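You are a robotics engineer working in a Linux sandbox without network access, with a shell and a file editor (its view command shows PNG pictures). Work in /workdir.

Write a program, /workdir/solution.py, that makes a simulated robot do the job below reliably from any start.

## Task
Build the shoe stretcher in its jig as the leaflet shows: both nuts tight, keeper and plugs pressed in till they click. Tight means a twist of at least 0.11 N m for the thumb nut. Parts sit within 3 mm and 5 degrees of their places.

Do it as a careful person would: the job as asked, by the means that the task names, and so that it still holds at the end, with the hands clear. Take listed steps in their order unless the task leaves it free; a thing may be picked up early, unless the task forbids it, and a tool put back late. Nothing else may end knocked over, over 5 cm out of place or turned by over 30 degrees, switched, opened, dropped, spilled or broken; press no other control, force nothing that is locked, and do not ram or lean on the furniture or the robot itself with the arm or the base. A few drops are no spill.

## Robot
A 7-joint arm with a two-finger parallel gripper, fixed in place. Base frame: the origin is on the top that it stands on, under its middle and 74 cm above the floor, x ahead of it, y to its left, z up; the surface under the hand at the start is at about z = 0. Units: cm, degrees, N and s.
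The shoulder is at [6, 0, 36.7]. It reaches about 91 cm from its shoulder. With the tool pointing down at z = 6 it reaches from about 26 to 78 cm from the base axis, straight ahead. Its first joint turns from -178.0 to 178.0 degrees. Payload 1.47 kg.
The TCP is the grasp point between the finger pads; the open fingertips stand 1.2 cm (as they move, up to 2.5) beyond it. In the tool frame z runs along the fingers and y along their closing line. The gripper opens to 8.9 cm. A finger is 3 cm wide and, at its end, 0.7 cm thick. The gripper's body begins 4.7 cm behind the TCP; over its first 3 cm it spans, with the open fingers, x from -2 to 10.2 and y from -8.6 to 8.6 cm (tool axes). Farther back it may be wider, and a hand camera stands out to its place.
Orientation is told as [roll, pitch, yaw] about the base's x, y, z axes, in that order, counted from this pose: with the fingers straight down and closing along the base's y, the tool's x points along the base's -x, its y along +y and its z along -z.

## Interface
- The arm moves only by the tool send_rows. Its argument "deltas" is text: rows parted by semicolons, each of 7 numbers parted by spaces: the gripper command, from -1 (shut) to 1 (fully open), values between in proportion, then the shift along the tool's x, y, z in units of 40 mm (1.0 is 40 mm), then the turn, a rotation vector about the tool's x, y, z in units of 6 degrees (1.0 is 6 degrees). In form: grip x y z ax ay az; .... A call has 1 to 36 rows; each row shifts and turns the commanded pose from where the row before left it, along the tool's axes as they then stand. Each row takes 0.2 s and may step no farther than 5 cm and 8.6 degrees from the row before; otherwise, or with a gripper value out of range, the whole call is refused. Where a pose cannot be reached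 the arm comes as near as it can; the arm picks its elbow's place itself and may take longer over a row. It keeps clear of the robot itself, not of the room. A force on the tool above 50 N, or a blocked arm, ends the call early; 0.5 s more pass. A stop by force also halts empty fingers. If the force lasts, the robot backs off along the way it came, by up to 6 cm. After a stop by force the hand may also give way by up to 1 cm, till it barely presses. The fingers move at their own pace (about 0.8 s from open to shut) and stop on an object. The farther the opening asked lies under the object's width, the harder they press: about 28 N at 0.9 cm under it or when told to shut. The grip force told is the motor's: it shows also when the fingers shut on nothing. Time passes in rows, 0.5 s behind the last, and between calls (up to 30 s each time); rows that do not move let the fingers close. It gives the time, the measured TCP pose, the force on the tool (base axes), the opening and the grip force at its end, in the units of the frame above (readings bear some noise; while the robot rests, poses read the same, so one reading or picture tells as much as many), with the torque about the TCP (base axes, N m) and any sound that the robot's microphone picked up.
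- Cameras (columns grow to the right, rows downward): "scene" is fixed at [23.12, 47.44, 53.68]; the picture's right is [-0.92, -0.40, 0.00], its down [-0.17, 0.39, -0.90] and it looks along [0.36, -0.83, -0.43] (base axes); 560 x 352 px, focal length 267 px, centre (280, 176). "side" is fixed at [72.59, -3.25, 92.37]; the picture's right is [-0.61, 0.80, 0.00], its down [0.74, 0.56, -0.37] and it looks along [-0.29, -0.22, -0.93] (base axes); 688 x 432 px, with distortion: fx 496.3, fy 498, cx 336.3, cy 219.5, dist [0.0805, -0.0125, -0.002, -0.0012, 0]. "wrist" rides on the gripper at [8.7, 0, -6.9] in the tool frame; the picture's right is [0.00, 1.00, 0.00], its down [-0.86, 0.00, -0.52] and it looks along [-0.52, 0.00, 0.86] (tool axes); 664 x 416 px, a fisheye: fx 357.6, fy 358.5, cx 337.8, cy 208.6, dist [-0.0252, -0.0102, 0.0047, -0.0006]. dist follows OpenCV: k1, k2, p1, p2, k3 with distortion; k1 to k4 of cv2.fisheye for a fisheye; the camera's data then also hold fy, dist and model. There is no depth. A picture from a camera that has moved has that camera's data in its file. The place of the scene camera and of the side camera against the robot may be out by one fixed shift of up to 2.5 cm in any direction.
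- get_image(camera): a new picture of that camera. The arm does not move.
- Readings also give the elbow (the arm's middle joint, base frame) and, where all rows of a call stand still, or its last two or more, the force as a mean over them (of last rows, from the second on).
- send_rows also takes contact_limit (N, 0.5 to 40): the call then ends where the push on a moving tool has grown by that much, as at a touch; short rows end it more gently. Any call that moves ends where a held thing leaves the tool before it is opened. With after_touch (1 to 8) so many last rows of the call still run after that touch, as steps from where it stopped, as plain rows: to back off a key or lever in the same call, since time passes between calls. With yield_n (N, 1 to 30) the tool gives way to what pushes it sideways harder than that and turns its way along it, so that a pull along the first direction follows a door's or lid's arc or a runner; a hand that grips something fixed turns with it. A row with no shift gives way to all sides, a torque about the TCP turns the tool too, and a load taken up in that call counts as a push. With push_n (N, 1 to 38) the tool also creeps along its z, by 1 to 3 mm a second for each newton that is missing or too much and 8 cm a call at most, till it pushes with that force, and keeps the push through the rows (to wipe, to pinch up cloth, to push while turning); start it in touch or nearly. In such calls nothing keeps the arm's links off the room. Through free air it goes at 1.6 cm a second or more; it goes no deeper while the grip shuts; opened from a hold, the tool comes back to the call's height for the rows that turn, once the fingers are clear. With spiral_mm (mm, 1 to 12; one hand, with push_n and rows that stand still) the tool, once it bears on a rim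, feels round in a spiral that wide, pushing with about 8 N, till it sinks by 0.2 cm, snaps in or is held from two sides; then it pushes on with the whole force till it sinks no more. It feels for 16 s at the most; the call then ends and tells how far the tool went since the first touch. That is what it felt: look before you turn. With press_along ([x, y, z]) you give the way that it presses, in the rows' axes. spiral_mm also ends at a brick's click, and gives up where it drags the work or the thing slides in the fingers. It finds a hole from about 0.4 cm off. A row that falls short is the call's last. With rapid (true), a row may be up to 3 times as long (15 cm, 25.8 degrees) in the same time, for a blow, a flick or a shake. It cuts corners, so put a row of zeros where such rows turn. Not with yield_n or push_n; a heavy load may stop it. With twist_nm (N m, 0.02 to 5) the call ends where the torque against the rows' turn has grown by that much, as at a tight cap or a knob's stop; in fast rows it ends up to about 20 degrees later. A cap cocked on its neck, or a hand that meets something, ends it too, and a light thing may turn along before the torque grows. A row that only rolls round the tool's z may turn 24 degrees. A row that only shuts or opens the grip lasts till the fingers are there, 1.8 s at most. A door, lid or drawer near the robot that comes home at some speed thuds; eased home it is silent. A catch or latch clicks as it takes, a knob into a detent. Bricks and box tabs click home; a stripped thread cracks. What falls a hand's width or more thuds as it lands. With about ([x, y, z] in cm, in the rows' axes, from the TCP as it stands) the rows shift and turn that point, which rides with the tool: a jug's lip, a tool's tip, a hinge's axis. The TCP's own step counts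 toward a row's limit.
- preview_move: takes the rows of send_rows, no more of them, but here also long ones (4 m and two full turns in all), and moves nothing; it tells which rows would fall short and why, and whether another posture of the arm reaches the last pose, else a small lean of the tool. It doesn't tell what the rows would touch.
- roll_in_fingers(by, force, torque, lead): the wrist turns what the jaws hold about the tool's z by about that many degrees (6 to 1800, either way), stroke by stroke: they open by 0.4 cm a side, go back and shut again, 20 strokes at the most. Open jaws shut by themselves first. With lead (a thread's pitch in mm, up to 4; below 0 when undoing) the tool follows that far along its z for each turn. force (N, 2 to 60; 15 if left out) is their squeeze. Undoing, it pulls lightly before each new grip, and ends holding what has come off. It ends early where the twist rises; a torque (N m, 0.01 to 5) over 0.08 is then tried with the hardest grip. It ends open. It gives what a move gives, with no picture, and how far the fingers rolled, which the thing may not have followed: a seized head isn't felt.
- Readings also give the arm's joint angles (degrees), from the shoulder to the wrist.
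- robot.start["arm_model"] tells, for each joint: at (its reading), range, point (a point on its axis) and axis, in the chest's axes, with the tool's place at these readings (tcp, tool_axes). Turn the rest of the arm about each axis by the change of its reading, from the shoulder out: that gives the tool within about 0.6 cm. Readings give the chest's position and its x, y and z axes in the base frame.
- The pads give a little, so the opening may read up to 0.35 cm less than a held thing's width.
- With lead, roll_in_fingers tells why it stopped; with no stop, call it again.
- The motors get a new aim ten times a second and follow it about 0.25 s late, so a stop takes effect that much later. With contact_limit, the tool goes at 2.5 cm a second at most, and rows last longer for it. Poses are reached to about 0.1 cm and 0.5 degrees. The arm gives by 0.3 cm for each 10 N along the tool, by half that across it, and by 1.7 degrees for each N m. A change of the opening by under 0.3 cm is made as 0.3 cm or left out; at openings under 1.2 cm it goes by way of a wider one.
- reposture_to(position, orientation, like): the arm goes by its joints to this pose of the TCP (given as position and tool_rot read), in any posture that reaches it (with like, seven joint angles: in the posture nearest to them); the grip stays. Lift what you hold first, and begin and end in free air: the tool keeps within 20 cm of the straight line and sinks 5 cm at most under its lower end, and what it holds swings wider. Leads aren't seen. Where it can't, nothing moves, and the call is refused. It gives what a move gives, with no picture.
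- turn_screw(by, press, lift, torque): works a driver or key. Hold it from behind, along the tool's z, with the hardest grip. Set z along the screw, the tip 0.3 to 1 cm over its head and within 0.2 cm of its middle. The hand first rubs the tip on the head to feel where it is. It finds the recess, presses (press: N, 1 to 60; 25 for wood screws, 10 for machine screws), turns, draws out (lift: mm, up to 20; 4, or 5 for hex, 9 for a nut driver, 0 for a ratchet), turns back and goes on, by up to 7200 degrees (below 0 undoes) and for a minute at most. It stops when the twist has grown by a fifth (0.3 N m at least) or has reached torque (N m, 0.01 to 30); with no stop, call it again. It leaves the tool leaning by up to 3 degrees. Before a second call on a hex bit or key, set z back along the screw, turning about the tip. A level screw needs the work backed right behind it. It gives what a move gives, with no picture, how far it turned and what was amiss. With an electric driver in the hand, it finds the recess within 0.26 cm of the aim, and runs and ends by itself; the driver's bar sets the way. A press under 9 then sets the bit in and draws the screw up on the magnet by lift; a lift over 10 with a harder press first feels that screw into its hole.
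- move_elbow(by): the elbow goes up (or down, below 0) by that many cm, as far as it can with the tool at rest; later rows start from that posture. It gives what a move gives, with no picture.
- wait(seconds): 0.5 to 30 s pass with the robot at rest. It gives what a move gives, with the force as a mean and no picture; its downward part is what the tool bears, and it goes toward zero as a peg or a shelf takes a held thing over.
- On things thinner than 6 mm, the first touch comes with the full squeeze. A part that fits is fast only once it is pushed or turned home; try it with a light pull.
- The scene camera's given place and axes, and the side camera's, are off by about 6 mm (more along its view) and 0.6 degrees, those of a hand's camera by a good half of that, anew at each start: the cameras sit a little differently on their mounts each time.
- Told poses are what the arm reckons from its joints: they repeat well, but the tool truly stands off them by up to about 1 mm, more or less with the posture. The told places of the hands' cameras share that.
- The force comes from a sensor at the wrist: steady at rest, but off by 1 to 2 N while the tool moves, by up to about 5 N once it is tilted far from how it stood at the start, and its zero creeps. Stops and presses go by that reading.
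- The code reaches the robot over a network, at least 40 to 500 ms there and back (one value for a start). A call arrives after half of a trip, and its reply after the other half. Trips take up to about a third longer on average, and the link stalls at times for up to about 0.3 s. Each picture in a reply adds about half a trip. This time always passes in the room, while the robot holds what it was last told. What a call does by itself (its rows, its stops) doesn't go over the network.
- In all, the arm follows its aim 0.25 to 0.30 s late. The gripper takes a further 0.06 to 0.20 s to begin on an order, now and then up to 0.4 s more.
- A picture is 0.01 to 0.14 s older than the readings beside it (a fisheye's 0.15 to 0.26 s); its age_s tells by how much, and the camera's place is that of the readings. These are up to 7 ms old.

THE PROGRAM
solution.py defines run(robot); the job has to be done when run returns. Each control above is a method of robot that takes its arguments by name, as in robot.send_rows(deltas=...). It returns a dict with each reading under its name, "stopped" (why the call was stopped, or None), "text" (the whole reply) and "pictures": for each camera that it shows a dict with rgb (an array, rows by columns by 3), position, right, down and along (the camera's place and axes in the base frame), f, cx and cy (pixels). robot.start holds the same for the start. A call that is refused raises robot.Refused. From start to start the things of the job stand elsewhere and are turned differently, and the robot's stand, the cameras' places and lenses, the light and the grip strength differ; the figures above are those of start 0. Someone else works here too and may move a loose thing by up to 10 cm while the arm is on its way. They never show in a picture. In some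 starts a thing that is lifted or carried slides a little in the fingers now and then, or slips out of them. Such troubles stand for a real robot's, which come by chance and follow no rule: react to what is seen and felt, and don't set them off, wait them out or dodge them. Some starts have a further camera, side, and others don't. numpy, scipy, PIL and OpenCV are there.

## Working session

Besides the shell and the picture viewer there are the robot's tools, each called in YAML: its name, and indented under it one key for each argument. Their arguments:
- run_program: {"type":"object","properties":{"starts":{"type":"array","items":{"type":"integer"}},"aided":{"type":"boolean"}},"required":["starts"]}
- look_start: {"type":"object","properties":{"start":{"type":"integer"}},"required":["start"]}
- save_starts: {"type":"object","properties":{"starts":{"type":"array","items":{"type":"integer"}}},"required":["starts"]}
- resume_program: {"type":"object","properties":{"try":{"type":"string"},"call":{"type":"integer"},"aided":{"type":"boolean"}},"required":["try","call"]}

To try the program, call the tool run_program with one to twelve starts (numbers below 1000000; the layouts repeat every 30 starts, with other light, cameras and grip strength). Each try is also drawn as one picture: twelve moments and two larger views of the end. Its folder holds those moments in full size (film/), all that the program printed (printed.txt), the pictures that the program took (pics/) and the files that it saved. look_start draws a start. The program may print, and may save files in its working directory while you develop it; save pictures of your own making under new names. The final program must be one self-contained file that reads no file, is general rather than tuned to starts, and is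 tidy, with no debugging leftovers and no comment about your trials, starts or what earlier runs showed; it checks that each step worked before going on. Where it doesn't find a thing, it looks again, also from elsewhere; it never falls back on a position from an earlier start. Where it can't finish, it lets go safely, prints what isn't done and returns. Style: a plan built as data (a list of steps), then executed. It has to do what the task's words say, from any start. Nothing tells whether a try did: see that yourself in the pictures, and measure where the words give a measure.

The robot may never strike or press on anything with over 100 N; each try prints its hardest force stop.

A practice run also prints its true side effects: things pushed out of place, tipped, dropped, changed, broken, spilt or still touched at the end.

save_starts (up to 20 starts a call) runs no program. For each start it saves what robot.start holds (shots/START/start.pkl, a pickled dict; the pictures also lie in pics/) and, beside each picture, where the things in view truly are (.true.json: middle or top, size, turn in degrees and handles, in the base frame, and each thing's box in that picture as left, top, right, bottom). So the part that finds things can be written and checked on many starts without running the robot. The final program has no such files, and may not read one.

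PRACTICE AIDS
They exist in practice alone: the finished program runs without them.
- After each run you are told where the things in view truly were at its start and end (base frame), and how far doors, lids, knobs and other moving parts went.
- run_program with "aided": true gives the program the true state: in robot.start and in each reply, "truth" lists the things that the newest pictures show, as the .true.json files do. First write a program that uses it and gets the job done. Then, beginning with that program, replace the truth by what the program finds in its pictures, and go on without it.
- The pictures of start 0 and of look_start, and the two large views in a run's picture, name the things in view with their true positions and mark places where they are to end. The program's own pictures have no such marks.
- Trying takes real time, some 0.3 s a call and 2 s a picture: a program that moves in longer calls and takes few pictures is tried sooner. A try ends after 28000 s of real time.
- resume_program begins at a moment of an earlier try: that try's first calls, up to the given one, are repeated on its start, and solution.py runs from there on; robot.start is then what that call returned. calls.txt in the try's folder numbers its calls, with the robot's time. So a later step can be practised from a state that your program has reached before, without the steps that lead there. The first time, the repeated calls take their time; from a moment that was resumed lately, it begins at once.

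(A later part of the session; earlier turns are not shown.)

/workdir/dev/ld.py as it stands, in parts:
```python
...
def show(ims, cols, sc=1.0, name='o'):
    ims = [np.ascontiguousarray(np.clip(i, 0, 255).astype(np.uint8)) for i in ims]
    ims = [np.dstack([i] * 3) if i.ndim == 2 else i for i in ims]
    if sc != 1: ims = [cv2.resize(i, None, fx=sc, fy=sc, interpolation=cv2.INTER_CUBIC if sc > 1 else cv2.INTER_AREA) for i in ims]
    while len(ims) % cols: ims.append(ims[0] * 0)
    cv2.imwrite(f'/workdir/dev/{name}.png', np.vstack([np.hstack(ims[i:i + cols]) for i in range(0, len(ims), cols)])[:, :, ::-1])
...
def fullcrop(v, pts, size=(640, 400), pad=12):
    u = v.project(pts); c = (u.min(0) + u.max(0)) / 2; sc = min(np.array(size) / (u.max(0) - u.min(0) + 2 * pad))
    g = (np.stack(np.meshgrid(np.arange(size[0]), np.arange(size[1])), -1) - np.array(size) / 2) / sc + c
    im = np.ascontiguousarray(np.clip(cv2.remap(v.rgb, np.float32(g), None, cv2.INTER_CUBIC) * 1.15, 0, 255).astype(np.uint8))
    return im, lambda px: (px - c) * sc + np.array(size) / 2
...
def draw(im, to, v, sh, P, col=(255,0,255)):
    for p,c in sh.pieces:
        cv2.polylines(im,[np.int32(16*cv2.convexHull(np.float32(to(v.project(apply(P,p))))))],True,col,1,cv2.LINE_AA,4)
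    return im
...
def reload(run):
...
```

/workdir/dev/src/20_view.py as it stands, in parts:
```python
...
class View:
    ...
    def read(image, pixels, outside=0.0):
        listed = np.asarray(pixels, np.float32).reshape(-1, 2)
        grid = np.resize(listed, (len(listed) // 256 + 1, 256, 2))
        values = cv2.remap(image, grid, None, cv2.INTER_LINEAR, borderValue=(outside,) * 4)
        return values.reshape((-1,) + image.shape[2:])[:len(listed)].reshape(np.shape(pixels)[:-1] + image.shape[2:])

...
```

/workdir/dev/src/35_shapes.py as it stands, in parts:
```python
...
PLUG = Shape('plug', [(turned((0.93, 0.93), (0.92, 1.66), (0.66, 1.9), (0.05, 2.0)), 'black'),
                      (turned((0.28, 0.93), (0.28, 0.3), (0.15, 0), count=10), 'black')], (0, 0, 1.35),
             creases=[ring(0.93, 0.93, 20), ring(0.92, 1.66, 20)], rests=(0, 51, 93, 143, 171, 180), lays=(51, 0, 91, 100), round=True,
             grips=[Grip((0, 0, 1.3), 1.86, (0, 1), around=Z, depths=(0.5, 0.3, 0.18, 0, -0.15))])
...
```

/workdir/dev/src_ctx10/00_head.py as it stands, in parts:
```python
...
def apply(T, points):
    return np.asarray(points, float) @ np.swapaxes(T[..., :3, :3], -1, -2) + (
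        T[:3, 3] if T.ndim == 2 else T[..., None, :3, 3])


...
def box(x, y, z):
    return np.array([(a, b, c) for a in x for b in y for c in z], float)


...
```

run_program:
  starts: [60,61,62,63,64,65,66,67,68,69]
  aided: true

```text
start 60: the program ran to its end; ended at 1547 s after 516 calls; force stops 0; side effects: none; picture: runs/031_start60/film.png
truly, at the start (base frame, cm): toe half middle [68.7, -32.9, 2.2], turned -95.0 degrees; toe half middle [76.0, -25.1, 2.2], turned -87.0 degrees; heel block middle [26.5, -14.4, 2.3], turned 136.0 degrees; spreader spindle middle [46.6, -16.2, 2.0], turned -100.0 degrees; toe link middle [32.6, -40.4, 1.9], turned -179.0 degrees; brass keeper middle [29.8, -46.4, 1.7], turned -102.0 degrees; thumb nut middle [42.0, -32.4, 0.9], turned -178.0 degrees; bunion plug middle [43.7, -46.6, 1.8], turned 84.0 degrees; bunion plug middle [59.4, -39.1, 1.8], turned 23.0 degrees; thumb nut middle [24.7, -27.5, 0.5], turned -50.0 degrees; bunion plug middle [48.4, -40.8, 1.8], turned -124.0 degrees; bunion plug middle [20.9, -31.0, 1.0], turned 96.0 degrees; parts board middle [41.3, -40.0, 1.3], turned -179.0 degrees; sanding sleeve middle [7.2, -27.5, 2.5], turned -180.0 degrees; brass spacer middle [9.0, -36.5, 0.7], turned -180.0 degrees
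truly, at the end (base frame, cm): toe half middle [39.2, -21.8, 3.4], turned 180.0 degrees; toe half middle [39.2, -27.1, 3.4], turned -180.0 degrees; heel block middle [58.7, -24.4, 3.5], turned -180.0 degrees; spreader spindle middle [55.7, -24.4, 4.6], turned -180.0 degrees; toe link middle [33.6, -24.4, 4.2], turned 180.0 degrees; brass keeper middle [57.8, -24.4, 5.8], turned -180.0 degrees; thumb nut middle [33.6, -22.2, 4.9], turned 132.0 degrees; bunion plug middle [42.2, -22.3, 5.6], turned 101.0 degrees; bunion plug middle [37.0, -21.9, 4.1], turned 28.0 degrees; thumb nut middle [33.6, -26.6, 4.9], turned -53.0 degrees; bunion plug middle [37.0, -27.0, 4.1], turned -124.0 degrees; bunion plug middle [42.2, -26.6, 5.5], turned 126.0 degrees; parts board middle [41.3, -40.0, 1.3], turned -179.0 degrees; sanding sleeve middle [7.2, -27.5, 2.5], turned -180.0 degrees; brass spacer middle [9.0, -36.5, 0.7], turned -180.0 degrees; leaflet middle [48.2, -59.5, 13.3], turned -179.0 degrees
The shoe stretcher is built.

start 61: the program ran to its end; ended at 1427 s after 501 calls; force stops 0; side effects: none; picture: runs/031_start61/film.png
truly, at the start (base frame, cm): toe half middle [10.6, 37.9, 2.2], turned 87.0 degrees; toe half middle [0.5, 34.8, 2.2], turned 85.0 degrees; heel block middle [51.6, 6.3, 2.3], turned -107.0 degrees; spreader spindle middle [32.3, 36.5, 3.0], turned 0.0 degrees; toe link middle [49.0, 40.0, 1.9], turned 0.0 degrees; brass keeper middle [66.4, 27.5, 0.9], turned -19.0 degrees; thumb nut middle [35.7, 14.9, 0.5], turned -46.0 degrees; bunion plug middle [34.1, 22.2, 2.2], turned 140.0 degrees; bunion plug middle [18.1, 42.0, 1.0], turned 44.0 degrees; thumb nut middle [61.8, 18.4, 0.5], turned -162.0 degrees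; bunion plug middle [44.5, 47.0, 1.0], turned 102.0 degrees; bunion plug middle [60.0, 47.4, 1.0], turned -73.0 degrees; leaflet middle [33.4, 59.8, 13.3], turned 0.0 degrees; parts board middle [40.3, 39.7, 1.3], turned 0.0 degrees
truly, at the end (base frame, cm): toe half middle [40.7, 21.7, 3.4], turned 0.0 degrees; toe half middle [40.7, 27.1, 3.4], turned 0.0 degrees; heel block middle [21.2, 24.4, 3.5], turned 1.0 degrees; spreader spindle middle [24.2, 24.4, 4.6], turned 0.0 degrees; toe link middle [46.3, 24.5, 4.2], turned 1.0 degrees; brass keeper middle [22.1, 24.5, 5.8], turned -179.0 degrees; thumb nut middle [46.2, 26.6, 4.9], turned -45.0 degrees; bunion plug middle [37.6, 22.2, 5.6], turned 8.0 degrees; bunion plug middle [42.8, 21.8, 4.1], turned 0.0 degrees; thumb nut middle [46.2, 22.2, 4.9], turned -157.0 degrees; bunion plug middle [42.8, 27.0, 4.1], turned 177.0 degrees; bunion plug middle [37.6, 26.6, 5.5], turned -71.0 degrees; parts board middle [40.3, 39.7, 1.3], turned 0.0 degrees; sanding sleeve middle [72.8, 27.5, 2.5], turned 0.0 degrees; brass spacer middle [71.0, 36.5, 0.7], turned 0.0 degrees; leaflet middle [33.4, 59.8, 13.3], turned 0.0 degrees
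The shoe stretcher is built.

start 62: the program ran to its end; ended at 1908 s after 716 calls; force stops 1, the hardest at 52 N; side effects: none; picture: runs/031_start62/film.png
truly, at the start (base frame, cm): toe half middle [69.2, 28.2, 2.2], turned -39.0 degrees; toe half middle [77.1, 36.4, 2.2], turned -31.0 degrees; heel block middle [29.0, 15.5, 2.3], turned 135.0 degrees; spreader spindle middle [59.5, 7.9, 3.0], turned -135.0 degrees; toe link middle [50.2, -6.4, 1.9], turned -135.0 degrees; brass keeper middle [25.2, -2.1, 0.9], turned -7.0 degrees; thumb nut middle [38.7, -11.3, 1.3], turned -38.0 degrees; bunion plug middle [47.2, -10.1, 1.8], turned 76.0 degrees; bunion plug middle [81.0, 14.6, 1.0], turned -161.0 degrees; thumb nut middle [53.0, -25.8, 0.5], turned -119.0 degrees; bunion plug middle [44.8, 7.7, 2.2], turned -132.0 degrees; bunion plug middle [74.6, 13.1, 1.0], turned -62.0 degrees; knurled nut middle [32.9, -27.9, 0.7], turned -135.0 degrees; brass spacer middle [32.2, -19.5, 0.7], turned -135.0 degrees; knurled nut middle [26.5, -23.7, 0.7], turned -135.0 degrees; steel flange middle [23.7, -32.9, 2.0], turned -135.0 degrees
truly, at the end (base frame, cm): toe half middle [43.2, 12.3, 3.4], turned -135.0 degrees; toe half middle [46.9, 8.5, 3.4], turned -135.0 degrees; heel block middle [58.9, 24.3, 3.5], turned -134.0 degrees; spreader spindle middle [56.7, 22.0, 4.6], turned -135.0 degrees; toe link middle [41.1, 6.4, 4.2], turned -135.0 degrees; brass keeper middle [58.3, 23.6, 5.8], turned 45.0 degrees; thumb nut middle [42.6, 4.9, 4.9], turned -19.0 degrees; bunion plug middle [48.7, 11.0, 5.6], turned 108.0 degrees; bunion plug middle [43.5, 9.1, 3.8], turned 86.0 degrees; thumb nut middle [39.6, 8.0, 4.9], turned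 -63.0 degrees; bunion plug middle [45.6, 14.1, 5.6], turned -125.0 degrees; bunion plug middle [45.3, 7.0, 4.2], turned -62.0 degrees; parts board middle [56.2, 0.0, 1.3], turned -135.0 degrees; leaflet middle [72.3, -11.1, 13.3], turned -135.0 degrees; sanding sleeve middle [24.5, -14.4, 2.5], turned -135.0 degrees
Stopped: no way to take the plug. Not done: right front plug.

start 63: the program ran to its end; ended at 2042 s after 754 calls; force stops 0; side effects: none; picture: runs/031_start63/film.png
truly, at the start (base frame, cm): toe half middle [69.7, -37.2, 2.2], turned -88.0 degrees; toe half middle [80.0, -24.2, 2.2], turned -81.0 degrees; heel block middle [28.1, -11.9, 2.3], turned -111.0 degrees; spreader spindle middle [40.9, -32.3, 2.4], turned 90.0 degrees; toe link middle [30.6, -40.9, 1.9], turned -180.0 degrees; brass keeper middle [26.2, -21.4, 0.9], turned -176.0 degrees; thumb nut middle [35.2, -46.1, 1.3], turned -103.0 degrees; bunion plug middle [52.6, -33.1, 1.0], turned -84.0 degrees; bunion plug middle [64.9, -35.8, 1.0], turned 174.0 degrees; thumb nut middle [26.0, -39.2, 1.3], turned -62.0 degrees; bunion plug middle [43.4, -46.6, 2.1], turned -9.0 degrees; bunion plug middle [12.2, -43.0, 1.0], turned 33.0 degrees; knurled nut middle [3.5, -43.0, 0.7], turned 180.0 degrees; brass spacer middle [9.0, -36.5, 0.7], turned 180.0 degrees; knurled nut middle [2.0, -35.5, 0.7], turned 180.0 degrees; steel flange middle [-6.5, -40.0, 2.0], turned 180.0 degrees
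truly, at the end (base frame, cm): toe half middle [39.2, -21.8, 3.4], turned -180.0 degrees; toe half middle [39.3, -27.2, 3.4], turned 180.0 degrees; heel block middle [58.8, -24.4, 3.5], turned -180.0 degrees; spreader spindle middle [55.8, -24.4, 4.6], turned -179.0 degrees; toe link middle [33.7, -24.5, 4.2], turned -178.0 degrees; brass keeper middle [57.9, -24.4, 5.8], turned -180.0 degrees; thumb nut middle [33.8, -26.7, 4.9], turned -104.0 degrees; bunion plug middle [42.4, -26.7, 5.5], turned -81.0 degrees; bunion plug middle [37.1, -21.9, 4.1], turned -26.0 degrees; thumb nut middle [33.7, -22.3, 4.9], turned -64.0 degrees; bunion plug middle [37.1, -27.1, 4.1], turned 80.0 degrees; bunion plug middle [42.3, -22.3, 5.6], turned 29.0 degrees; parts board middle [39.4, -40.6, 1.3], turned -180.0 degrees; sanding sleeve middle [7.2, -27.5, 2.5], turned -180.0 degrees; brass spacer middle [9.0, -36.5, 0.7], turned 180.0 degrees; leaflet middle [45.3, -59.5, 13.3], turned 179.0 degrees
The shoe stretcher is built.

start 64: the program ran to its end; ended at 1099 s after 425 calls; force stops 0; side effects: none; picture: runs/031_start64/film.png
truly, at the start (base frame, cm): toe half middle [6.3, 36.7, 2.2], turned 84.0 degrees; toe half middle [-3.3, 29.5, 2.2], turned 64.0 degrees; heel block middle [58.9, 21.0, 2.3], turned -105.0 degrees; spreader spindle middle [36.6, 16.9, 2.3], turned -126.0 degrees; toe link middle [45.8, 39.3, 1.9], turned 3.0 degrees; brass keeper middle [31.1, 38.0, 1.7], turned -18.0 degrees; thumb nut middle [57.2, 27.0, 0.5], turned 173.0 degrees; bunion plug middle [41.0, 43.0, 1.8], turned 152.0 degrees; bunion plug middle [48.5, 26.7, 1.0], turned 130.0 degrees; thumb nut middle [42.1, 39.0, 1.3], turned 148.0 degrees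; bunion plug middle [35.3, 33.7, 1.8], turned -14.0 degrees; bunion plug middle [24.8, 38.0, 1.8], turned 19.0 degrees; leaflet middle [35.3, 59.2, 13.3], turned 0.0 degrees; parts board middle [37.0, 38.6, 1.3], turned 3.0 degrees
truly, at the end (base frame, cm): toe half middle [35.7, 21.8, 3.4], turned 0.0 degrees; toe half middle [35.7, 27.2, 3.4], turned 0.0 degrees; heel block middle [16.2, 24.5, 3.5], turned 1.0 degrees; spreader spindle middle [19.2, 24.5, 4.6], turned 0.0 degrees; toe link middle [41.2, 24.6, 4.2], turned 0.0 degrees; brass keeper middle [17.1, 24.5, 5.8], turned 1.0 degrees; thumb nut middle [41.2, 22.3, 4.9], turned 176.0 degrees; bunion plug middle [32.7, 26.7, 5.6], turned 140.0 degrees; bunion plug middle [37.8, 27.1, 4.1], turned 133.0 degrees; thumb nut middle [41.2, 26.7, 4.9], turned 131.0 degrees; bunion plug middle [37.8, 21.9, 4.2], turned -34.0 degrees; bunion plug middle [32.6, 22.3, 5.5], turned -10.0 degrees; parts board middle [37.0, 38.6, 1.3], turned 3.0 degrees; sanding sleeve middle [67.8, 27.5, 2.5], turned 0.0 degrees; brass spacer middle [66.0, 36.5, 0.7], turned 0.0 degrees; leaflet middle [35.3, 59.2, 13.3], turned 0.0 degrees
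The shoe stretcher is built.

start 65: the program ran to its end; ended at 927 s after 332 calls; force stops 0; side effects: none; picture: runs/031_start65/film.png
truly, at the start (base frame, cm): toe half middle [25.4, 3.0, 2.2], turned 3.0 degrees; toe half middle [29.4, 14.0, 2.2], turned 16.0 degrees; heel block middle [26.6, -43.8, 2.3], turned 94.0 degrees; spreader spindle middle [34.9, -22.3, 3.0], turned -91.0 degrees; toe link middle [38.2, -39.0, 1.9], turned -91.0 degrees; brass keeper middle [41.5, -54.6, 0.9], turned -148.0 degrees; thumb nut middle [18.2, -40.3, 0.5], turned 16.0 degrees; bunion plug middle [44.9, 3.9, 1.0], turned -109.0 degrees; bunion plug middle [26.9, -21.4, 2.2], turned 0.0 degrees; thumb nut middle [14.7, -23.0, 0.5], turned 60.0 degrees; bunion plug middle [25.7, -31.0, 2.2], turned -4.0 degrees; bunion plug middle [41.2, -42.6, 1.8], turned -41.0 degrees; sanding sleeve middle [27.5, -57.8, 2.5], turned -90.0 degrees; parts board middle [38.0, -30.2, 1.3], turned -91.0 degrees; brass spacer middle [36.5, -56.0, 0.7], turned -90.0 degrees; rubber drum middle [25.5, -66.5, 2.5], turned -90.0 degrees
truly, at the end (base frame, cm): toe half middle [21.8, -25.8, 3.4], turned -91.0 degrees; toe half middle [27.2, -25.7, 3.4], turned -90.0 degrees; heel block middle [24.6, -6.2, 3.5], turned -89.0 degrees; spreader spindle middle [24.6, -9.4, 4.6], turned -90.0 degrees; toe link middle [38.2, -39.0, 1.9], turned -91.0 degrees; brass keeper middle [46.6, -57.5, 0.7], turned -131.0 degrees; thumb nut middle [18.2, -40.3, 0.5], turned 16.0 degrees; bunion plug middle [44.9, 3.9, 1.0], turned -109.0 degrees; bunion plug middle [11.8, -47.3, 1.0], turned -36.0 degrees; thumb nut middle [14.7, -23.0, 0.5], turned 60.0 degrees;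 bunion plug middle [19.7, -49.5, 1.0], turned -28.0 degrees; bunion plug middle [25.9, -49.4, 1.0], turned -60.0 degrees; knurled nut middle [43.0, -61.5, 0.7], turned -90.0 degrees; brass spacer middle [36.5, -56.0, 0.7], turned -90.0 degrees; knurled nut middle [35.5, -63.0, 0.7], turned -90.0 degrees; sanding sleeve middle [27.5, -57.8, 2.5], turned -90.0 degrees
Stopped: no way to take the keeper. Not done: keeper, toe link, left nut, right nut, left instep plug, right instep plug, left front plug, right front plug.

start 66: the program ran to its end; ended at 1439 s after 554 calls; force stops 0; side effects: none; picture: runs/031_start66/film.png
truly, at the start (base frame, cm): toe half middle [73.1, 29.7, 2.2], turned -46.0 degrees; toe half middle [68.9, 46.9, 2.2], turned -30.0 degrees; heel block middle [34.4, 5.0, 2.3], turned -29.0 degrees; spreader spindle middle [58.3, 15.5, 3.0], turned -135.0 degrees; toe link middle [49.0, 1.2, 1.9], turned -135.0 degrees; brass keeper middle [32.8, -3.3, 0.9], turned -31.0 degrees; thumb nut middle [30.6, 17.7, 0.5], turned -102.0 degrees; bunion plug middle [71.5, 17.4, 2.1], turned -135.0 degrees; bunion plug middle [53.1, -3.1, 1.8], turned -97.0 degrees; thumb nut middle [37.0, -16.5, 0.5], turned -12.0 degrees; bunion plug middle [63.9, 16.0, 1.8], turned -71.0 degrees; bunion plug middle [41.0, -14.4, 1.0], turned -123.0 degrees
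truly, at the end (base frame, cm): toe half middle [43.1, 19.3, 3.4], turned -135.0 degrees; toe half middle [46.9, 15.6, 3.4], turned -135.0 degrees; heel block middle [58.9, 31.3, 3.5], turned -135.0 degrees; spreader spindle middle [56.7, 29.1, 4.6], turned -135.0 degrees; toe link middle [41.0, 13.5, 4.2], turned -135.0 degrees; brass keeper middle [58.3, 30.7, 5.8], turned 46.0 degrees; thumb nut middle [42.6, 12.0, 4.9], turned -167.0 degrees; bunion plug middle [41.7, 17.7, 4.2], turned -126.0 degrees; bunion plug middle [45.3, 14.1, 4.1], turned -169.0 degrees; thumb nut middle [39.6, 15.0, 4.9], turned 26.0 degrees; bunion plug middle [45.6, 21.1, 5.5], turned 135.0 degrees; bunion plug middle [48.7, 18.1, 5.5], turned -77.0 degrees; parts board middle [55.0, 7.6, 1.3], turned -135.0 degrees; sanding sleeve middle [24.5, -7.3, 2.5], turned -135.0 degrees; brass spacer middle [32.2, -12.4, 0.7], turned -135.0 degrees; leaflet middle [74.9, -0.2, 13.3], turned -136.0 degrees
The shoe stretcher is built.

start 67: the program ran to its end; ended at 1288 s after 493 calls; force stops 0; side effects: none; picture: runs/031_start67/film.png
truly, at the start (base frame, cm): toe half middle [69.7, -30.4, 2.2], turned -92.0 degrees; toe half middle [80.7, -22.5, 2.2], turned -66.0 degrees; heel block middle [18.1, -26.3, 2.3], turned -75.0 degrees; spreader spindle middle [52.7, -36.8, 2.9], turned 172.0 degrees; toe link middle [31.0, -40.0, 1.9], turned -180.0 degrees; brass keeper middle [16.3, -17.8, 0.9], turned -78.0 degrees; thumb nut middle [24.1, -26.8, 0.5], turned 154.0 degrees; bunion plug middle [41.3, -16.0, 1.0], turned -163.0 degrees; bunion plug middle [39.6, -25.8, 2.2], turned 131.0 degrees; thumb nut middle [16.7, -50.9, 0.5], turned 92.0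 degrees; bunion plug middle [37.5, -39.3, 1.8], turned -73.0 degrees; bunion plug middle [70.4, -46.3, 1.0], turned -19.0 degrees; parts board middle [39.8, -39.7, 1.3], turned -180.0 degrees; sanding sleeve middle [7.2, -27.5, 2.5], turned -180.0 degrees; brass spacer middle [9.0, -36.5, 0.7], turned 180.0 degrees; rubber drum middle [-1.5, -25.5, 2.5], turned -180.0 degrees
truly, at the end (base frame, cm): toe half middle [39.2, -21.8, 3.4], turned 180.0 degrees; toe half middle [39.2, -27.1, 3.4], turned -180.0 degrees; heel block middle [58.8, -24.4, 3.5], turned -179.0 degrees; spreader spindle middle [55.7, -24.4, 4.6], turned 180.0 degrees; toe link middle [33.7, -24.5, 4.2], turned 180.0 degrees; brass keeper middle [57.9, -24.4, 5.8], turned 1.0 degrees; thumb nut middle [33.6, -22.3, 4.9], turned 162.0 degrees; bunion plug middle [42.2, -26.6, 5.5], turned -176.0 degrees; bunion plug middle [37.0, -21.9, 4.2], turned 122.0 degrees; thumb nut middle [33.6, -26.6, 4.9], turned 113.0 degrees; bunion plug middle [37.0, -27.0, 4.2], turned -149.0 degrees; bunion plug middle [42.2, -22.3, 5.5], turned -5.0 degrees; parts board middle [39.7, -39.8, 1.3], turned 180.0 degrees; sanding sleeve middle [7.2, -27.5, 2.5], turned -180.0 degrees; brass spacer middle [9.0, -36.5, 0.7], turned 180.0 degrees; leaflet middle [46.4, -58.4, 13.3], turned 180.0 degrees
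The shoe stretcher is built.

start 68: the program ran to its end; ended at 1436 s after 499 calls; force stops 2, the hardest at 60 N; side effects: none; picture: runs/031_start68/film.png
truly, at the start (base frame, cm): toe half middle [29.7, 1.8, 2.2], turned 1.0 degrees; toe half middle [32.1, 18.7, 2.2], turned -63.0 degrees; heel block middle [7.6, -49.1, 2.3], turned 164.0 degrees; spreader spindle middle [11.1, -26.6, 2.0], turned -4.0 degrees; toe link middle [35.0, -34.0, 1.9], turned -90.0 degrees; brass keeper middle [37.1, -28.8, 1.7], turned 119.0 degrees; thumb nut middle [30.1, -50.8, 0.5], turned 15.0 degrees; bunion plug middle [27.1, -26.9, 1.0], turned 88.0 degrees; bunion plug middle [42.7, -19.2, 0.8], turned -166.0 degrees; thumb nut middle [18.2, -40.4, 0.5], turned -49.0 degrees; bunion plug middle [32.9, -1.0, 1.0], turned 69.0 degrees; bunion plug middle [26.9, -32.9, 0.9], turned 87.0 degrees; leaflet middle [54.1, -16.1, 13.3], turned -93.0 degrees; parts board middle [34.8, -25.2, 1.3], turned -90.0 degrees
truly, at the end (base frame, cm): toe half middle [16.8, -25.7, 3.4], turned -91.0 degrees; toe half middle [22.1, -25.8, 3.4], turned -90.0 degrees; heel block middle [19.5, -6.1, 3.5], turned -90.0 degrees; spreader spindle middle [19.5, -9.3, 4.6], turned -90.0 degrees; toe link middle [19.5, -31.3, 4.2], turned -90.0 degrees; brass keeper middle [19.5, -7.0, 5.8], turned -90.0 degrees; thumb nut middle [17.2, -31.3, 4.9], turned 6.0 degrees; bunion plug middle [27.1, -26.9, 1.0], turned 88.0 degrees; bunion plug middle [23.0, -29.5, 5.0], turned 111.0 degrees; thumb nut middle [21.6, -31.4, 4.9], turned -51.0 degrees; bunion plug middle [28.8, -11.8, 1.8], turned -21.0 degrees; bunion plug middle [18.6, -47.4, 0.8], turned 124.0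 degrees
Stopped: no way to press. Not done: left instep plug, right instep plug, left front plug, right front plug.

start 69: the program ran to its end; ended at 1410 s after 472 calls; force stops 0; side effects: none; picture: runs/031_start69/film.png
truly, at the start (base frame, cm): toe half middle [1.3, 29.5, 2.2], turned 80.0 degrees; toe half middle [-9.7, 30.2, 2.2], turned 91.0 degrees; heel block middle [57.2, 17.1, 2.3], turned -81.0 degrees; spreader spindle middle [28.6, 21.9, 2.6], turned 117.0 degrees; toe link middle [39.0, 40.0, 1.9], turned 0.0 degrees; brass keeper middle [50.2, 50.8, 0.9], turned -147.0 degrees; thumb nut middle [33.7, 43.1, 1.3], turned -163.0 degrees; bunion plug middle [44.7, 34.3, 1.8], turned -11.0 degrees; bunion plug middle [8.7, 31.9, 1.0], turned 162.0 degrees; thumb nut middle [24.7, 36.3, 1.3], turned -66.0 degrees; bunion plug middle [54.3, 32.3, 1.0], turned -151.0 degrees; bunion plug middle [50.1, 46.1, 1.8], turned -95.0 degrees; leaflet middle [24.9, 59.5, 13.3], turned -2.0 degrees; parts board middle [30.3, 39.7, 1.3], turned 0.0 degrees
truly, at the end (base frame, cm): toe half middle [30.7, 21.8, 3.4], turned -1.0 degrees; toe half middle [30.7, 27.1, 3.4], turned 0.0 degrees; heel block middle [11.1, 24.5, 3.5], turned 1.0 degrees; spreader spindle middle [14.2, 24.5, 4.6], turned 0.0 degrees; toe link middle [36.3, 24.4, 4.2], turned 0.0 degrees; brass keeper middle [12.0, 24.5, 5.8], turned 1.0 degrees; thumb nut middle [36.2, 22.2, 4.9], turned 168.0 degrees; bunion plug middle [32.8, 21.8, 4.1], turned -9.0 degrees; bunion plug middle [32.8, 27.0, 4.2], turned 71.0 degrees; thumb nut middle [36.3, 26.6, 4.9], turned -96.0 degrees; bunion plug middle [27.7, 26.6, 5.5], turned -135.0 degrees; bunion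 plug middle [27.6, 22.3, 5.6], turned -93.0 degrees; parts board middle [30.3, 39.7, 1.3], turned 0.0 degrees; sanding sleeve middle [62.8, 27.5, 2.5], turned 0.0 degrees; brass spacer middle [61.0, 36.5, 0.7], turned 0.0 degrees; leaflet middle [24.9, 59.5, 13.3], turned -2.0 degrees
The shoe stretcher is built.
```

```bash
cd /workdir/dev; ./sm 031_start62 031_start65 031_start68 | cut -c1-330
```

```text
== 031_start62
Ltoe#19: ASIDE(plug t0) T-0.01 ASIDE(half t0) T-0.08 l0/0 HAND[0.05, 0.2, -0.06] t0 T0.23 | chk [0.02, 0.09, 0.01] a0.85
Rtoe#79: l15/15 T0.30 SP[0.1, 0.06, -0.04] | chk [0.13, 0.07, 0.05] a0.95
heel block#109: l5/5 T0.02 | chk [-0.0, -0.1, -0.08] a1.00
spindle#131: l0/0 T-0.04 | chk [-0.0, -0.1, -0.03] a0.64
keeper#153: l15/15 HAND[0.08, 0.27, 0.05] t0 T0.19 1N noclick -0.19 PRESS T0.33 22N* | chk [-0.08, -0.05, -0.1] a0.91
toe link#191: l0/0 T0.09 | chk [0.04, 0.05, -0.02] a0.65
Lnut#215: l0/0 T0.45 r720 r720 r720 r1! r2! | chk [0.04, -0.03, -0.11] a0.78
Rnut#252: l20/20 T1.06>1.06 T1.05>0.54 r720 r720 r720 r1! r2! | chk [-0.03, 0.0, -0.1] a0.69
LinstepP#304: l0/0 T0.88>0.61 @[-0.01, -0.12] 14N* | chk [-0.05, -0.09, -0.03] a0.95
RinstepP#343: l15/15 HAND[0.23, 0.58, 0.23] t0 T1.22>1.22 T1.23>1.22 T1.21>1.21 T1.23>1.23 T1.19>1.19 T1.20>1.20 T1.22>1.22 T1.21>1.21 T1.21>1.20 T1.21>1.20 T1.19>1.18 T1.23>1.22 HAND[0.73, 1.31, 1.1] t3 T1.40 FORCE52#469>1.26 @[-2.22, -0.82] -24N noclick -0.32 PRESS T- 0N noclick -0.01 !!the right instep plug is not home | chk 
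RinstepP#503: l0/0 HAND[-0.05, 0.18, -0.11] t0 T0.84>0.61 @[-0.05, 0.06] 13N* | chk [-0.02, 0.01, -0.06] a0.94
LfrontP#542: ASIDE(plug t26) NUDGE !!no way to take the plug 
LfrontP#553: l0/0 HAND[0.11, 0.25, -0.02] t0 T0.70>0.50 @[0.04, -0.01] 13N noclick -0.00 PRESS T0.61 16N* | chk [-0.09, -0.03, -0.04] a0.87
RfrontP#602: ASIDE(plug t26) NUDGE !!no way to take the plug 
RfrontP#613: NUDGE ASIDE(plug t24) NUDGE !!no way to take the plug 
RfrontP#624: ASIDE(plug t25) NUDGE !!no way to take the plug 
RfrontP#635: ASIDE(plug t26) NUDGE !!no way to take the plug 
RfrontP#646: NUDGE ASIDE(plug t25) NUDGE !!no way to take the plug 
RfrontP#657: ASIDE(plug t25) NUDGE !!no way to take the plug 
RfrontP#668: ASIDE(plug t25) NUDGE !!no way to take the plug 
RfrontP#679: NUDGE ASIDE(plug t25) NUDGE !!no way to take the plug 
RfrontP#690: ASIDE(plug t25) NUDGE !!no way to take the plug 
RfrontP#703: ASIDE(plug t25) NUDGE !!no way to take the plug 
end calls 716 views 149 clock 1908 cpu 135
== 031_start65
Ltoe#18: ASIDE(plug t0) T0.00 ASIDE(plug t0) T- l10/10 HAND[-0.02, -0.11, 0.22] t0 T0.46 SP[0.04, 0.09, -0.06] | chk [-0.05, 0.14, -0.05] a0.86
Rtoe#83: l20/20 T0.40 SP[-0.08, 0.2, -0.16] | chk [-0.06, 0.09, 0.04] a0.84
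heel block#106: l25/25 T-0.03 | chk [0.1, 0.01, -0.08] a0.99
spindle#133: l15/15 T-0.07 | chk [-0.01, -0.08, -0.06] a0.60
keeper#157: gone(keeper) ASIDE(keeper t53) NUDGE ASIDE(plug t0) T- ASIDE(keeper t53) NUDGE !!no way to take the keeper 
keeper#200: ASIDE(keeper t53) NUDGE !!no way to take the keeper 
keeper#216: NUDGE ASIDE(keeper t53) NUDGE !!no way to take the keeper 
keeper#228: ASIDE(keeper t53) NUDGE !!no way to take the keeper 
keeper#242: ASIDE(keeper t53) NUDGE !!no way to take the keeper 
keeper#263: NUDGE ASIDE(keeper t53) NUDGE !!no way to take the keeper 
keeper#275: ASIDE(keeper t53) NUDGE !!no way to take the keeper 
keeper#290: ASIDE(keeper t53) NUDGE !!no way to take the keeper 
keeper#306: NUDGE ASIDE(keeper t53) NUDGE !!no way to take the keeper 
keeper#318: ASIDE(keeper t53) NUDGE !!no way to take the keeper 
end calls 332 views 88 clock 927 cpu 98
== 031_start68
Ltoe#19: ASIDE(spindle t4) T0.13 l5/5 HAND[0.06, -0.05, 0.22] t0 T0.24 | chk [-0.09, 0.05, -0.02] a0.83
Rtoe#66: ASIDE(plug t180) T-0.04 l10/10 HAND[0.03, -0.16, 0.24] t0 T0.44 SP[-0.05, -0.03, -0.08] | chk [-0.0, -0.04, 0.02] a0.87
heel block#116: l25/25 T-0.05 | chk [0.03, 0.01, 0.0] a1.00
spindle#142: l20/20 HAND[-0.04, 0.09, 0.62] t14 T1.56 SP[-0.09, 0.06, 0.21] | chk [-0.03, 0.07, -0.15] a0.73
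keeper#169: l30/30 T0.25 0N noclick -0.13 PRESS T0.20 15N* | chk [-0.03, -0.08, -0.06] a0.81
toe link#205: l0/0 FORCE50#221 T0.30 | chk [-0.02, -0.05, -0.02] a0.64
Lnut#228: l0/0 T1.06>0.48 r720 r720 r720 r1! r1! | chk [0.02, -0.0, -0.08] a0.71
Rnut#271: l0/0 T1.02>0.43 r720 r720 r720 r21! r1! | chk [-0.02, 0.01, -0.12] a0.82
LinstepP#315: l23/15 HAND[0.09, -0.15, -0.22] t95 T0.64>0.63 T0.66>0.65 T0.65>0.64 T0.63>0.63 T0.66>0.65 T0.63>0.62 @[-0.02, -0.27] 25N noclick -0.00 PRESS T0.76 43N noclick 0.88 !!the left instep plug is not home | chk [0.03, -0.02, 0.44] a0.63
LinstepP#394: PRESS T0.70 44N noclick 0.82 !!the left instep plug is not home | chk [-0.02, -0.08, 0.54] a0.68
LinstepP#418: ASIDE(plug t93) T0.11 ASIDE(plug t51) T-0.03 l20/30 FORCE60#474 T0.97>0.84 @[-0.04, 0.27] 30N noclick 0.37 PRESS !!no way to press 
LinstepP#490: PRESS !!no way to press 
LinstepP#491: PRESS !!no way to press 
LinstepP#492: PRESS !!no way to press 
LinstepP#493: PRESS !!no way to press 
LinstepP#494: PRESS !!no way to press 
LinstepP#495: PRESS !!no way to press 
LinstepP#496: PRESS !!no way to press 
end calls 499 views 83 clock 1436 cpu 105
```

```bash
cd /workdir/dev; awk '/> do +right instep plug/{c++} c==1' ../runs/031_start62/log.txt | grep -v "send_rows\|^ *touch\|leaned" | cut -c1-230 | head -50; echo; awk '/> do +left instep plug/{c++} c==1' ../runs/031_start68/log.txt | grep -v "send_rows\|^ *touch\|leaned" | cut -c1-230 | head -30
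```

```text
> do  right instep plug [call 343, t 1050]
  > inspect  <plug [-20.72  22.22   2.11] y-19.1 t143.0 s0.83> [call 343, t 1050]
    view 69 q [  12.   65.    7.   64.  -41.   38. -107.]
    view 70 q [ 13.  42. -13.  96.  52.  33.  98.]
  < inspect True <plug [-21.49  22.39   0.  ] y138.0 t0.0 s0.94> TRUE bunion plug d[-0.07  0.19  0.  ] dyaw 164.3 tilt 0
  < choose_grasp <grasp c2.58 w1.9 open 3.3/3.3 lean 15/15 q[  14.   82.   -0.   37.  -13.   51. -132.]>
  < choose_grasp <grasp c0.91 w1.9 open 3.3/3.3 lean 15/15 q[  14.   83.   -0.   35.  -12.   51. -133.]>
  > take  <plug [-21.49  22.39   0.  ] y138.0 t0.0 s0.94>  [call 349, t 1076]
    view 71 q [   8.   78.   16.   39.  -31.   54. -127.]
    fit plug (v71) moved [ 0.01 -0.02  0.  ] [ 0. -0.  0.] agreed 0.93 -> [-21.48  22.41   0.  ] y138.0 t0.0 T bunion plug d[-0.07  0.17  0.  ] dyaw 164.3 tilt 0
  > insert  right instep plug [call 358, t 1104]
    view 72 q [ 17.  23.   6. 127. -17.  43. -23.]
    fit plug (v72) moved [-0.01  0.01  0.02] [-1.13  0.65 -0.01] agreed 0.59 -> [ 3.79 -2.27  6.93] y45.1 t1.0 
    fit plug (v72) moved [0.22 0.39 0.32] [-3.54  2.02 -0.02] agreed 0.74 -> [ 3.43 -2.36  7.23] y45.1 t3.8 
    in hand  TRUE bunion plug d[0.23 0.58 0.23] dyaw 164.4 tilt 0
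    fit toe half (v72) moved [-0.06 -0.04  0.04] [ 0.   -0.    0.01] agreed 1.00 -> [ 6.8  -2.76  1.24] y0.0 t0.0 T toe half d[ 0.05  0.11 -0.01] dyaw 0.3 tilt 0
    view 73 q [ 14.  21.   8. 131. -16.  38. -26.]
    fit plug (v73) moved [-0.    0.   -0.01] [-0.02  0.02 -0.  ] agreed 0.46 -> [ 3.84 -2.29  7.06] y45.2 t0.0 
    fit plug (v73) moved [0.47 0.85 0.84] [-2.73  1.55  0.  ] agreed 0.70 -> [ 2.98 -2.53  7.91] y45.2 t3.1 
    in hand  TRUE bunion plug d[0.73 1.31 1.1 ] dyaw 164.5 tilt 3
    fit toe half (v73) moved [ 0.14 -0.01 -0.03] [-0.    0.   -0.05] agreed 1.00 -> [ 6.7  -2.66  1.17] y0.0 t0.0 T toe half d[-0.02  0.1  -0.08] dyaw 0.3 tilt 0
  pushed -24 N clicked False over floor -0.32
  > press  right instep plug <plug [ 7.13 -1.53  4.54] y45.3 t0.2 s0.94> [call 480, t 1286]
    pushed 0 N clicked False over floor -0.01
  < press False
  > check  right instep plug [call 485, t 1299]
    view 74 q [ 16.   7.  -3. 142.   8.  33.  66.]
    view 75 q [ 12.  10.   5. 138.  -3.  37. -10.]
    fit toe half (v74, v75) moved [-0.03  0.02 -0.01] [-0.   -0.    0.02] agreed 0.50 -> [ 6.71 -2.69  1.19] y0.0 t0.0 T toe half d[-0.04  0.02 -0.06] dyaw 0.3 tilt 0
    fit plug (v74, v75) moved [-0.26  0.54 -0.06] [-0.04  0.13  0.07] agreed 0.04 -> [ 3.49 -2.76  4.44] y45.4 t0.1 T toe half d[2.18 2.36 2.04] dyaw 45.6 tilt 0
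    view 76 q [ 15.  20.   6. 114.  -5.  60.  -7.]
    view 77 q [  8.   8.  -6. 132.  17.  49.  49.]
    fit toe half (v74, v75, v76, v77) moved [ 0.   -0.02  0.02] [ 0.   -0.   -0.01] agreed 0.50 -> [ 6.73 -2.68  1.22] y0.0 t0.0 T toe half d[-0.04  0.   -0.03] dyaw 0.3 tilt 0
    fit plug (v74, v75, v76, v77) moved [-0.59  0.44  0.44] [-0.1   0.14 -0.01] agreed 0.04 -> [ 3.8  -2.92  4.94] y45.3 t0.2 T toe half d[1.85 2.25 2.54] dyaw 45.5 tilt 0
    TROUBLE the right instep plug is not home
  TROUBLE the right instep plug is not home
> recover  [call 494, t 1316]
  view 78 q [ 17.   6.   0. 135.  -8.  35.  53.]
  view 79 q [ 12.   6.  12. 136.   6.  35. -56.]
  notice_small - <plug [  2.38 -14.62  -0.01] y164.7 t0.5 s0.70>
  notice_small + <plug [ 8.43 -0.83  4.05] y-71.6 t51.0 s0.81>  TRUE bunion plug d[ 0.08  0.03 -0.12] dyaw 60.7 tilt 50
  notice_small + <plug [  2.37 -15.58   0.34] y92.1 t51.0 s0.93>  TRUE bunion plug d[-0.17  0.15 -0.03] dyaw 63.3 tilt 0
  view 80 q [  8.   7.  -2. 134.  -0.  33.   6.]
  view 81 q [ 11.   2.  -9. 139.  -9.  40.  99.]
  notice_small - <plug [ 8.43 -0.83  4.05] y-71.6 t51.0 s0.81>
  notice_small + <plug [ 8.49 -0.84  4.  ] y-75.5 t50.9 s0.90>  TRUE bunion plug d[ 0.05  0.04 -0.17] dyaw 56.8 tilt 50

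> do  left instep plug [call 315, t 1041]
  > inspect  <plug [ 40.29 -13.8    0.98] y-0.2 t91.1 s0.90> [call 315, t 1041]
    view 62 q [-71.  42. -12. 108. -38.  28. -76.]
    view 63 q [-84.  42. -13. 106.  61.  37.  65.]
  < inspect True <plug [ 41.13 -12.61   0.09] y176.3 t38.1 s0.88> TRUE bunion plug d[ 0.2  -0.13 -0.12] dyaw -9.7 tilt 93
  < choose_grasp <grasp c3.04 w1.9 open 3.3/3.3 lean 28/10 q[-91.  46.   0. 121.  -8. -15.   4.]>
  < choose_grasp <grasp c0.93 w1.9 open 3.3/3.3 lean 23/15 q[-92.  46.   1. 118. -12.  -6.   7.]>
  > take  <plug [ 41.13 -12.61   0.09] y176.3 t38.1 s0.88>  [call 320, t 1059]
    view 64 q [-87.  41.   1. 119.  24.  -2. -24.]
    fit plug (v64) moved [-0.15 -0.09 -0.  ] [ 0.  0. -0.] agreed 0.49 -> [ 41.22 -12.76   0.09] y176.3 t38.1 T bunion plug d[ 0.05 -0.21 -0.12] dyaw -9.7 tilt 93
  > insert  left instep plug [call 327, t 1075]
    view 65 q [-53.   4.  -4. 155.   6.  35.   7.]
    fit plug (v65) moved [ 0.   -0.   -0.01] [-0.17 -0.07  0.  ] agreed 0.23 -> [3.55 2.26 6.98] y-164.7 t0.5 
    fit plug (v65) moved [-0.01  0.03 -0.48] [-15.82  -5.99   0.03] agreed 0.25 -> [3.88 2.39 6.56] y-165.0 t17.3 
    in hand  TRUE bunion plug d[ 0.09 -0.15 -0.22] dyaw -7.7 tilt 95
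    fit toe half (v65) moved [-0.04  0.04 -0.  ] [-0.   -0.    0.01] agreed 1.00 -> [6.62 2.68 1.2 ] y0.3 t0.0 T toe half d[ 0.01  0.08 -0.05] dyaw 0.3 tilt 0
  pushed 25 N clicked False over floor -0.00
  > press  left instep plug <plug [3.82 2.12 4.95] y-164.8 t0.2 s0.88> [call 375, t 1143]
    pushed 43 N clicked False over floor 0.88
  < press False
  > check  left instep plug [call 388, t 1168]
    view 66 q [-49. -11.  -5. 162.  -5.  33. -19.]
    view 67 q [-60. -14.  -0. 165.   6.  31.  55.]
    fit toe half (v66, v67) moved [ 0.02 -0.05  0.04] [-0.    0.    0.01] agreed 1.00 -> [6.67 2.7  1.24] y0.3 t0.0 T toe half d[-0.07  0.02 -0.01] dyaw 0.3 tilt 0
    fit plug (v66, v67) moved [ 0.03 -0.02  0.44] [-5.12 -6.85 -1.47] agreed 0.63 -> [3.78 2.38 4.95] y-166.5 t8.5 T bunion plug d[ 0.19  0.   -0.36] dyaw -7.5 tilt 90
    TROUBLE the left instep plug is not home
  TROUBLE the left instep plug is not home
> recover  [call 393, t 1178]
```

```bash
cd /workdir/dev; export OMP_NUM_THREADS=1; grep -A14 "^def overlay\|^def tile" ld.py | head -30; cat > t_x.py <<'E'
exec(open('/workdir/dev/ld.py').read())
ims=[]
for run,ks in (('031_start62',(72,73)),('031_start68',(62,63,64,65))):
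    vs,d=reload(run)
    for k in ks:
        v=vs[k]; ev=[e for e in d['events'] if e['name']=='fit' and e['shape']=='plug' and e['views']==[k]]
        if ev: c=apply(ev[0]['after'],PLUG.centre)
        else: c=apply([e for e in d['events'] if e['name']=='fit' and e['views']==[64]][0]['before'],PLUG.centre)
        im,to=fullcrop(v,c+box((-1.5,1.5),(-1.5,1.5),(-1.5,1.5)),(400,400))
        for e,col in zip(ev,((0,255,0),(255,0,255))): draw(im,to,v,PLUG,e['after'],col)
        ims.append(im)
show(ims,3)
E
python t_x.py
```

```text
def tile(v,sh,P,half=1.9,size=120,layer=None,c=None):
    c=apply(P,sh.centre) if c is None else c; h=max(half,sh.size*1.15)*v.scale(c); u=v.project(c); sc=size/2/h
    g=np.float32((np.stack(np.meshgrid(*[np.arange(size)]*2),-1)-size/2)/sc+u); to=lambda px:(px-u)*sc+size/2
    im=np.ascontiguousarray(np.clip(cv2.remap(v.rgb,g,None,cv2.INTER_CUBIC)*1.3,0,255).astype(np.uint8))
    m=np.dstack([cv2.remap(np.float32(v.layer(layer or sh.colour or 'wood')),g,None,cv2.INTER_LINEAR)*200]*3).astype(np.uint8)
    return [im,draw(np.ascontiguousarray(m),to,v,sh,P)]
SHAPES={s.name:s for s in (HEEL,SPINDLE,LINK,KEEPER,NUT,PLUG,SPACER,KNURLED_NUT,SLEEVE,BOARD,LEAFLET)}
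def shape_of(n,right): return TOES[-1 if right else 1] if n=='toe half' else SHAPES[n]
def reload(run):
    run=glob.glob(f'/workdir/runs/*{run}')[0] if not os.path.exists(f'/workdir/runs/{run}') else f'/workdir/runs/{run}'
    d=pickle.load(open(run+'/data.pkl','rb')); m=Lens(d['mount'],d['gains']); vs=[]
    if 'leaflet' in d: m.greys=Bench(d['jig'],d['board'],d['leaflet']).greys(); m.board=Thing(BOARD,d['board']).pieces()[:1]
    class Lazy:
        def __len__(s): return len(d['views'])
        def __getitem__(s,k):
--
def overlay(v,sh,P,size=(480,320),whole=False):
    pts=apply(P,sh.points); u=v.project(pts); keep=(u>-50).all(1)&(u<v.size+50).all(1)
    im,to=fullcrop(v,pts[keep] if keep.any() else pts,size,25)
    draw(im,to,v,sh,P)
    for h in sh.holes: cv2.polylines(im,[np.int32(16*to(v.project(apply(P,h+ring(.33,0,16)))))],True,(0,255,255),1,cv2.LINE_AA,4)
    return im
def scatter(sets,xr,yr,size=(600,480),gx=10,gy=20):
    im=np.full((size[1],size[0],3),255.)
    for (x,y),col in sets:
        H=np.histogram2d(y,x,bins=(size[1]//3,size[0]//3),range=(yr,xr))[0][::-1]; a=cv2.resize(np.clip(np.log1p(H)/np.log1p(H.max())*1.3,0,1),size,interpolation=cv2.INTER_NEAREST)[...,None]
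        im=im*(1-a*(1-np.array(col)/255))
    im=np.ascontiguousarray(np.uint8(im))
    for x in np.arange(math.ceil(xr[0]/gx)*gx,xr[1],gx): X_=int((x-xr[0])/(xr[1]-xr[0])*size[0]); cv2.line(im,(X_,0),(X_,size[1]),(190,190,190)); cv2.putText(im,'%g'%round(x,2),(X_,size[1]-4),0,.35,(0,0,0))
    for y in np.arange(math.ceil(yr[0]/gy)*gy,yr[1],gy): Y_=size[1]-int((y-yr[0])/(yr[1]-yr[0])*size[1]); cv2.line(im,(0,Y_),(size[0],Y_),(190,190,190)); cv2.putText(im,'%g'%round(y,2),(2,Y_),0,.35,(0,0,0))
```

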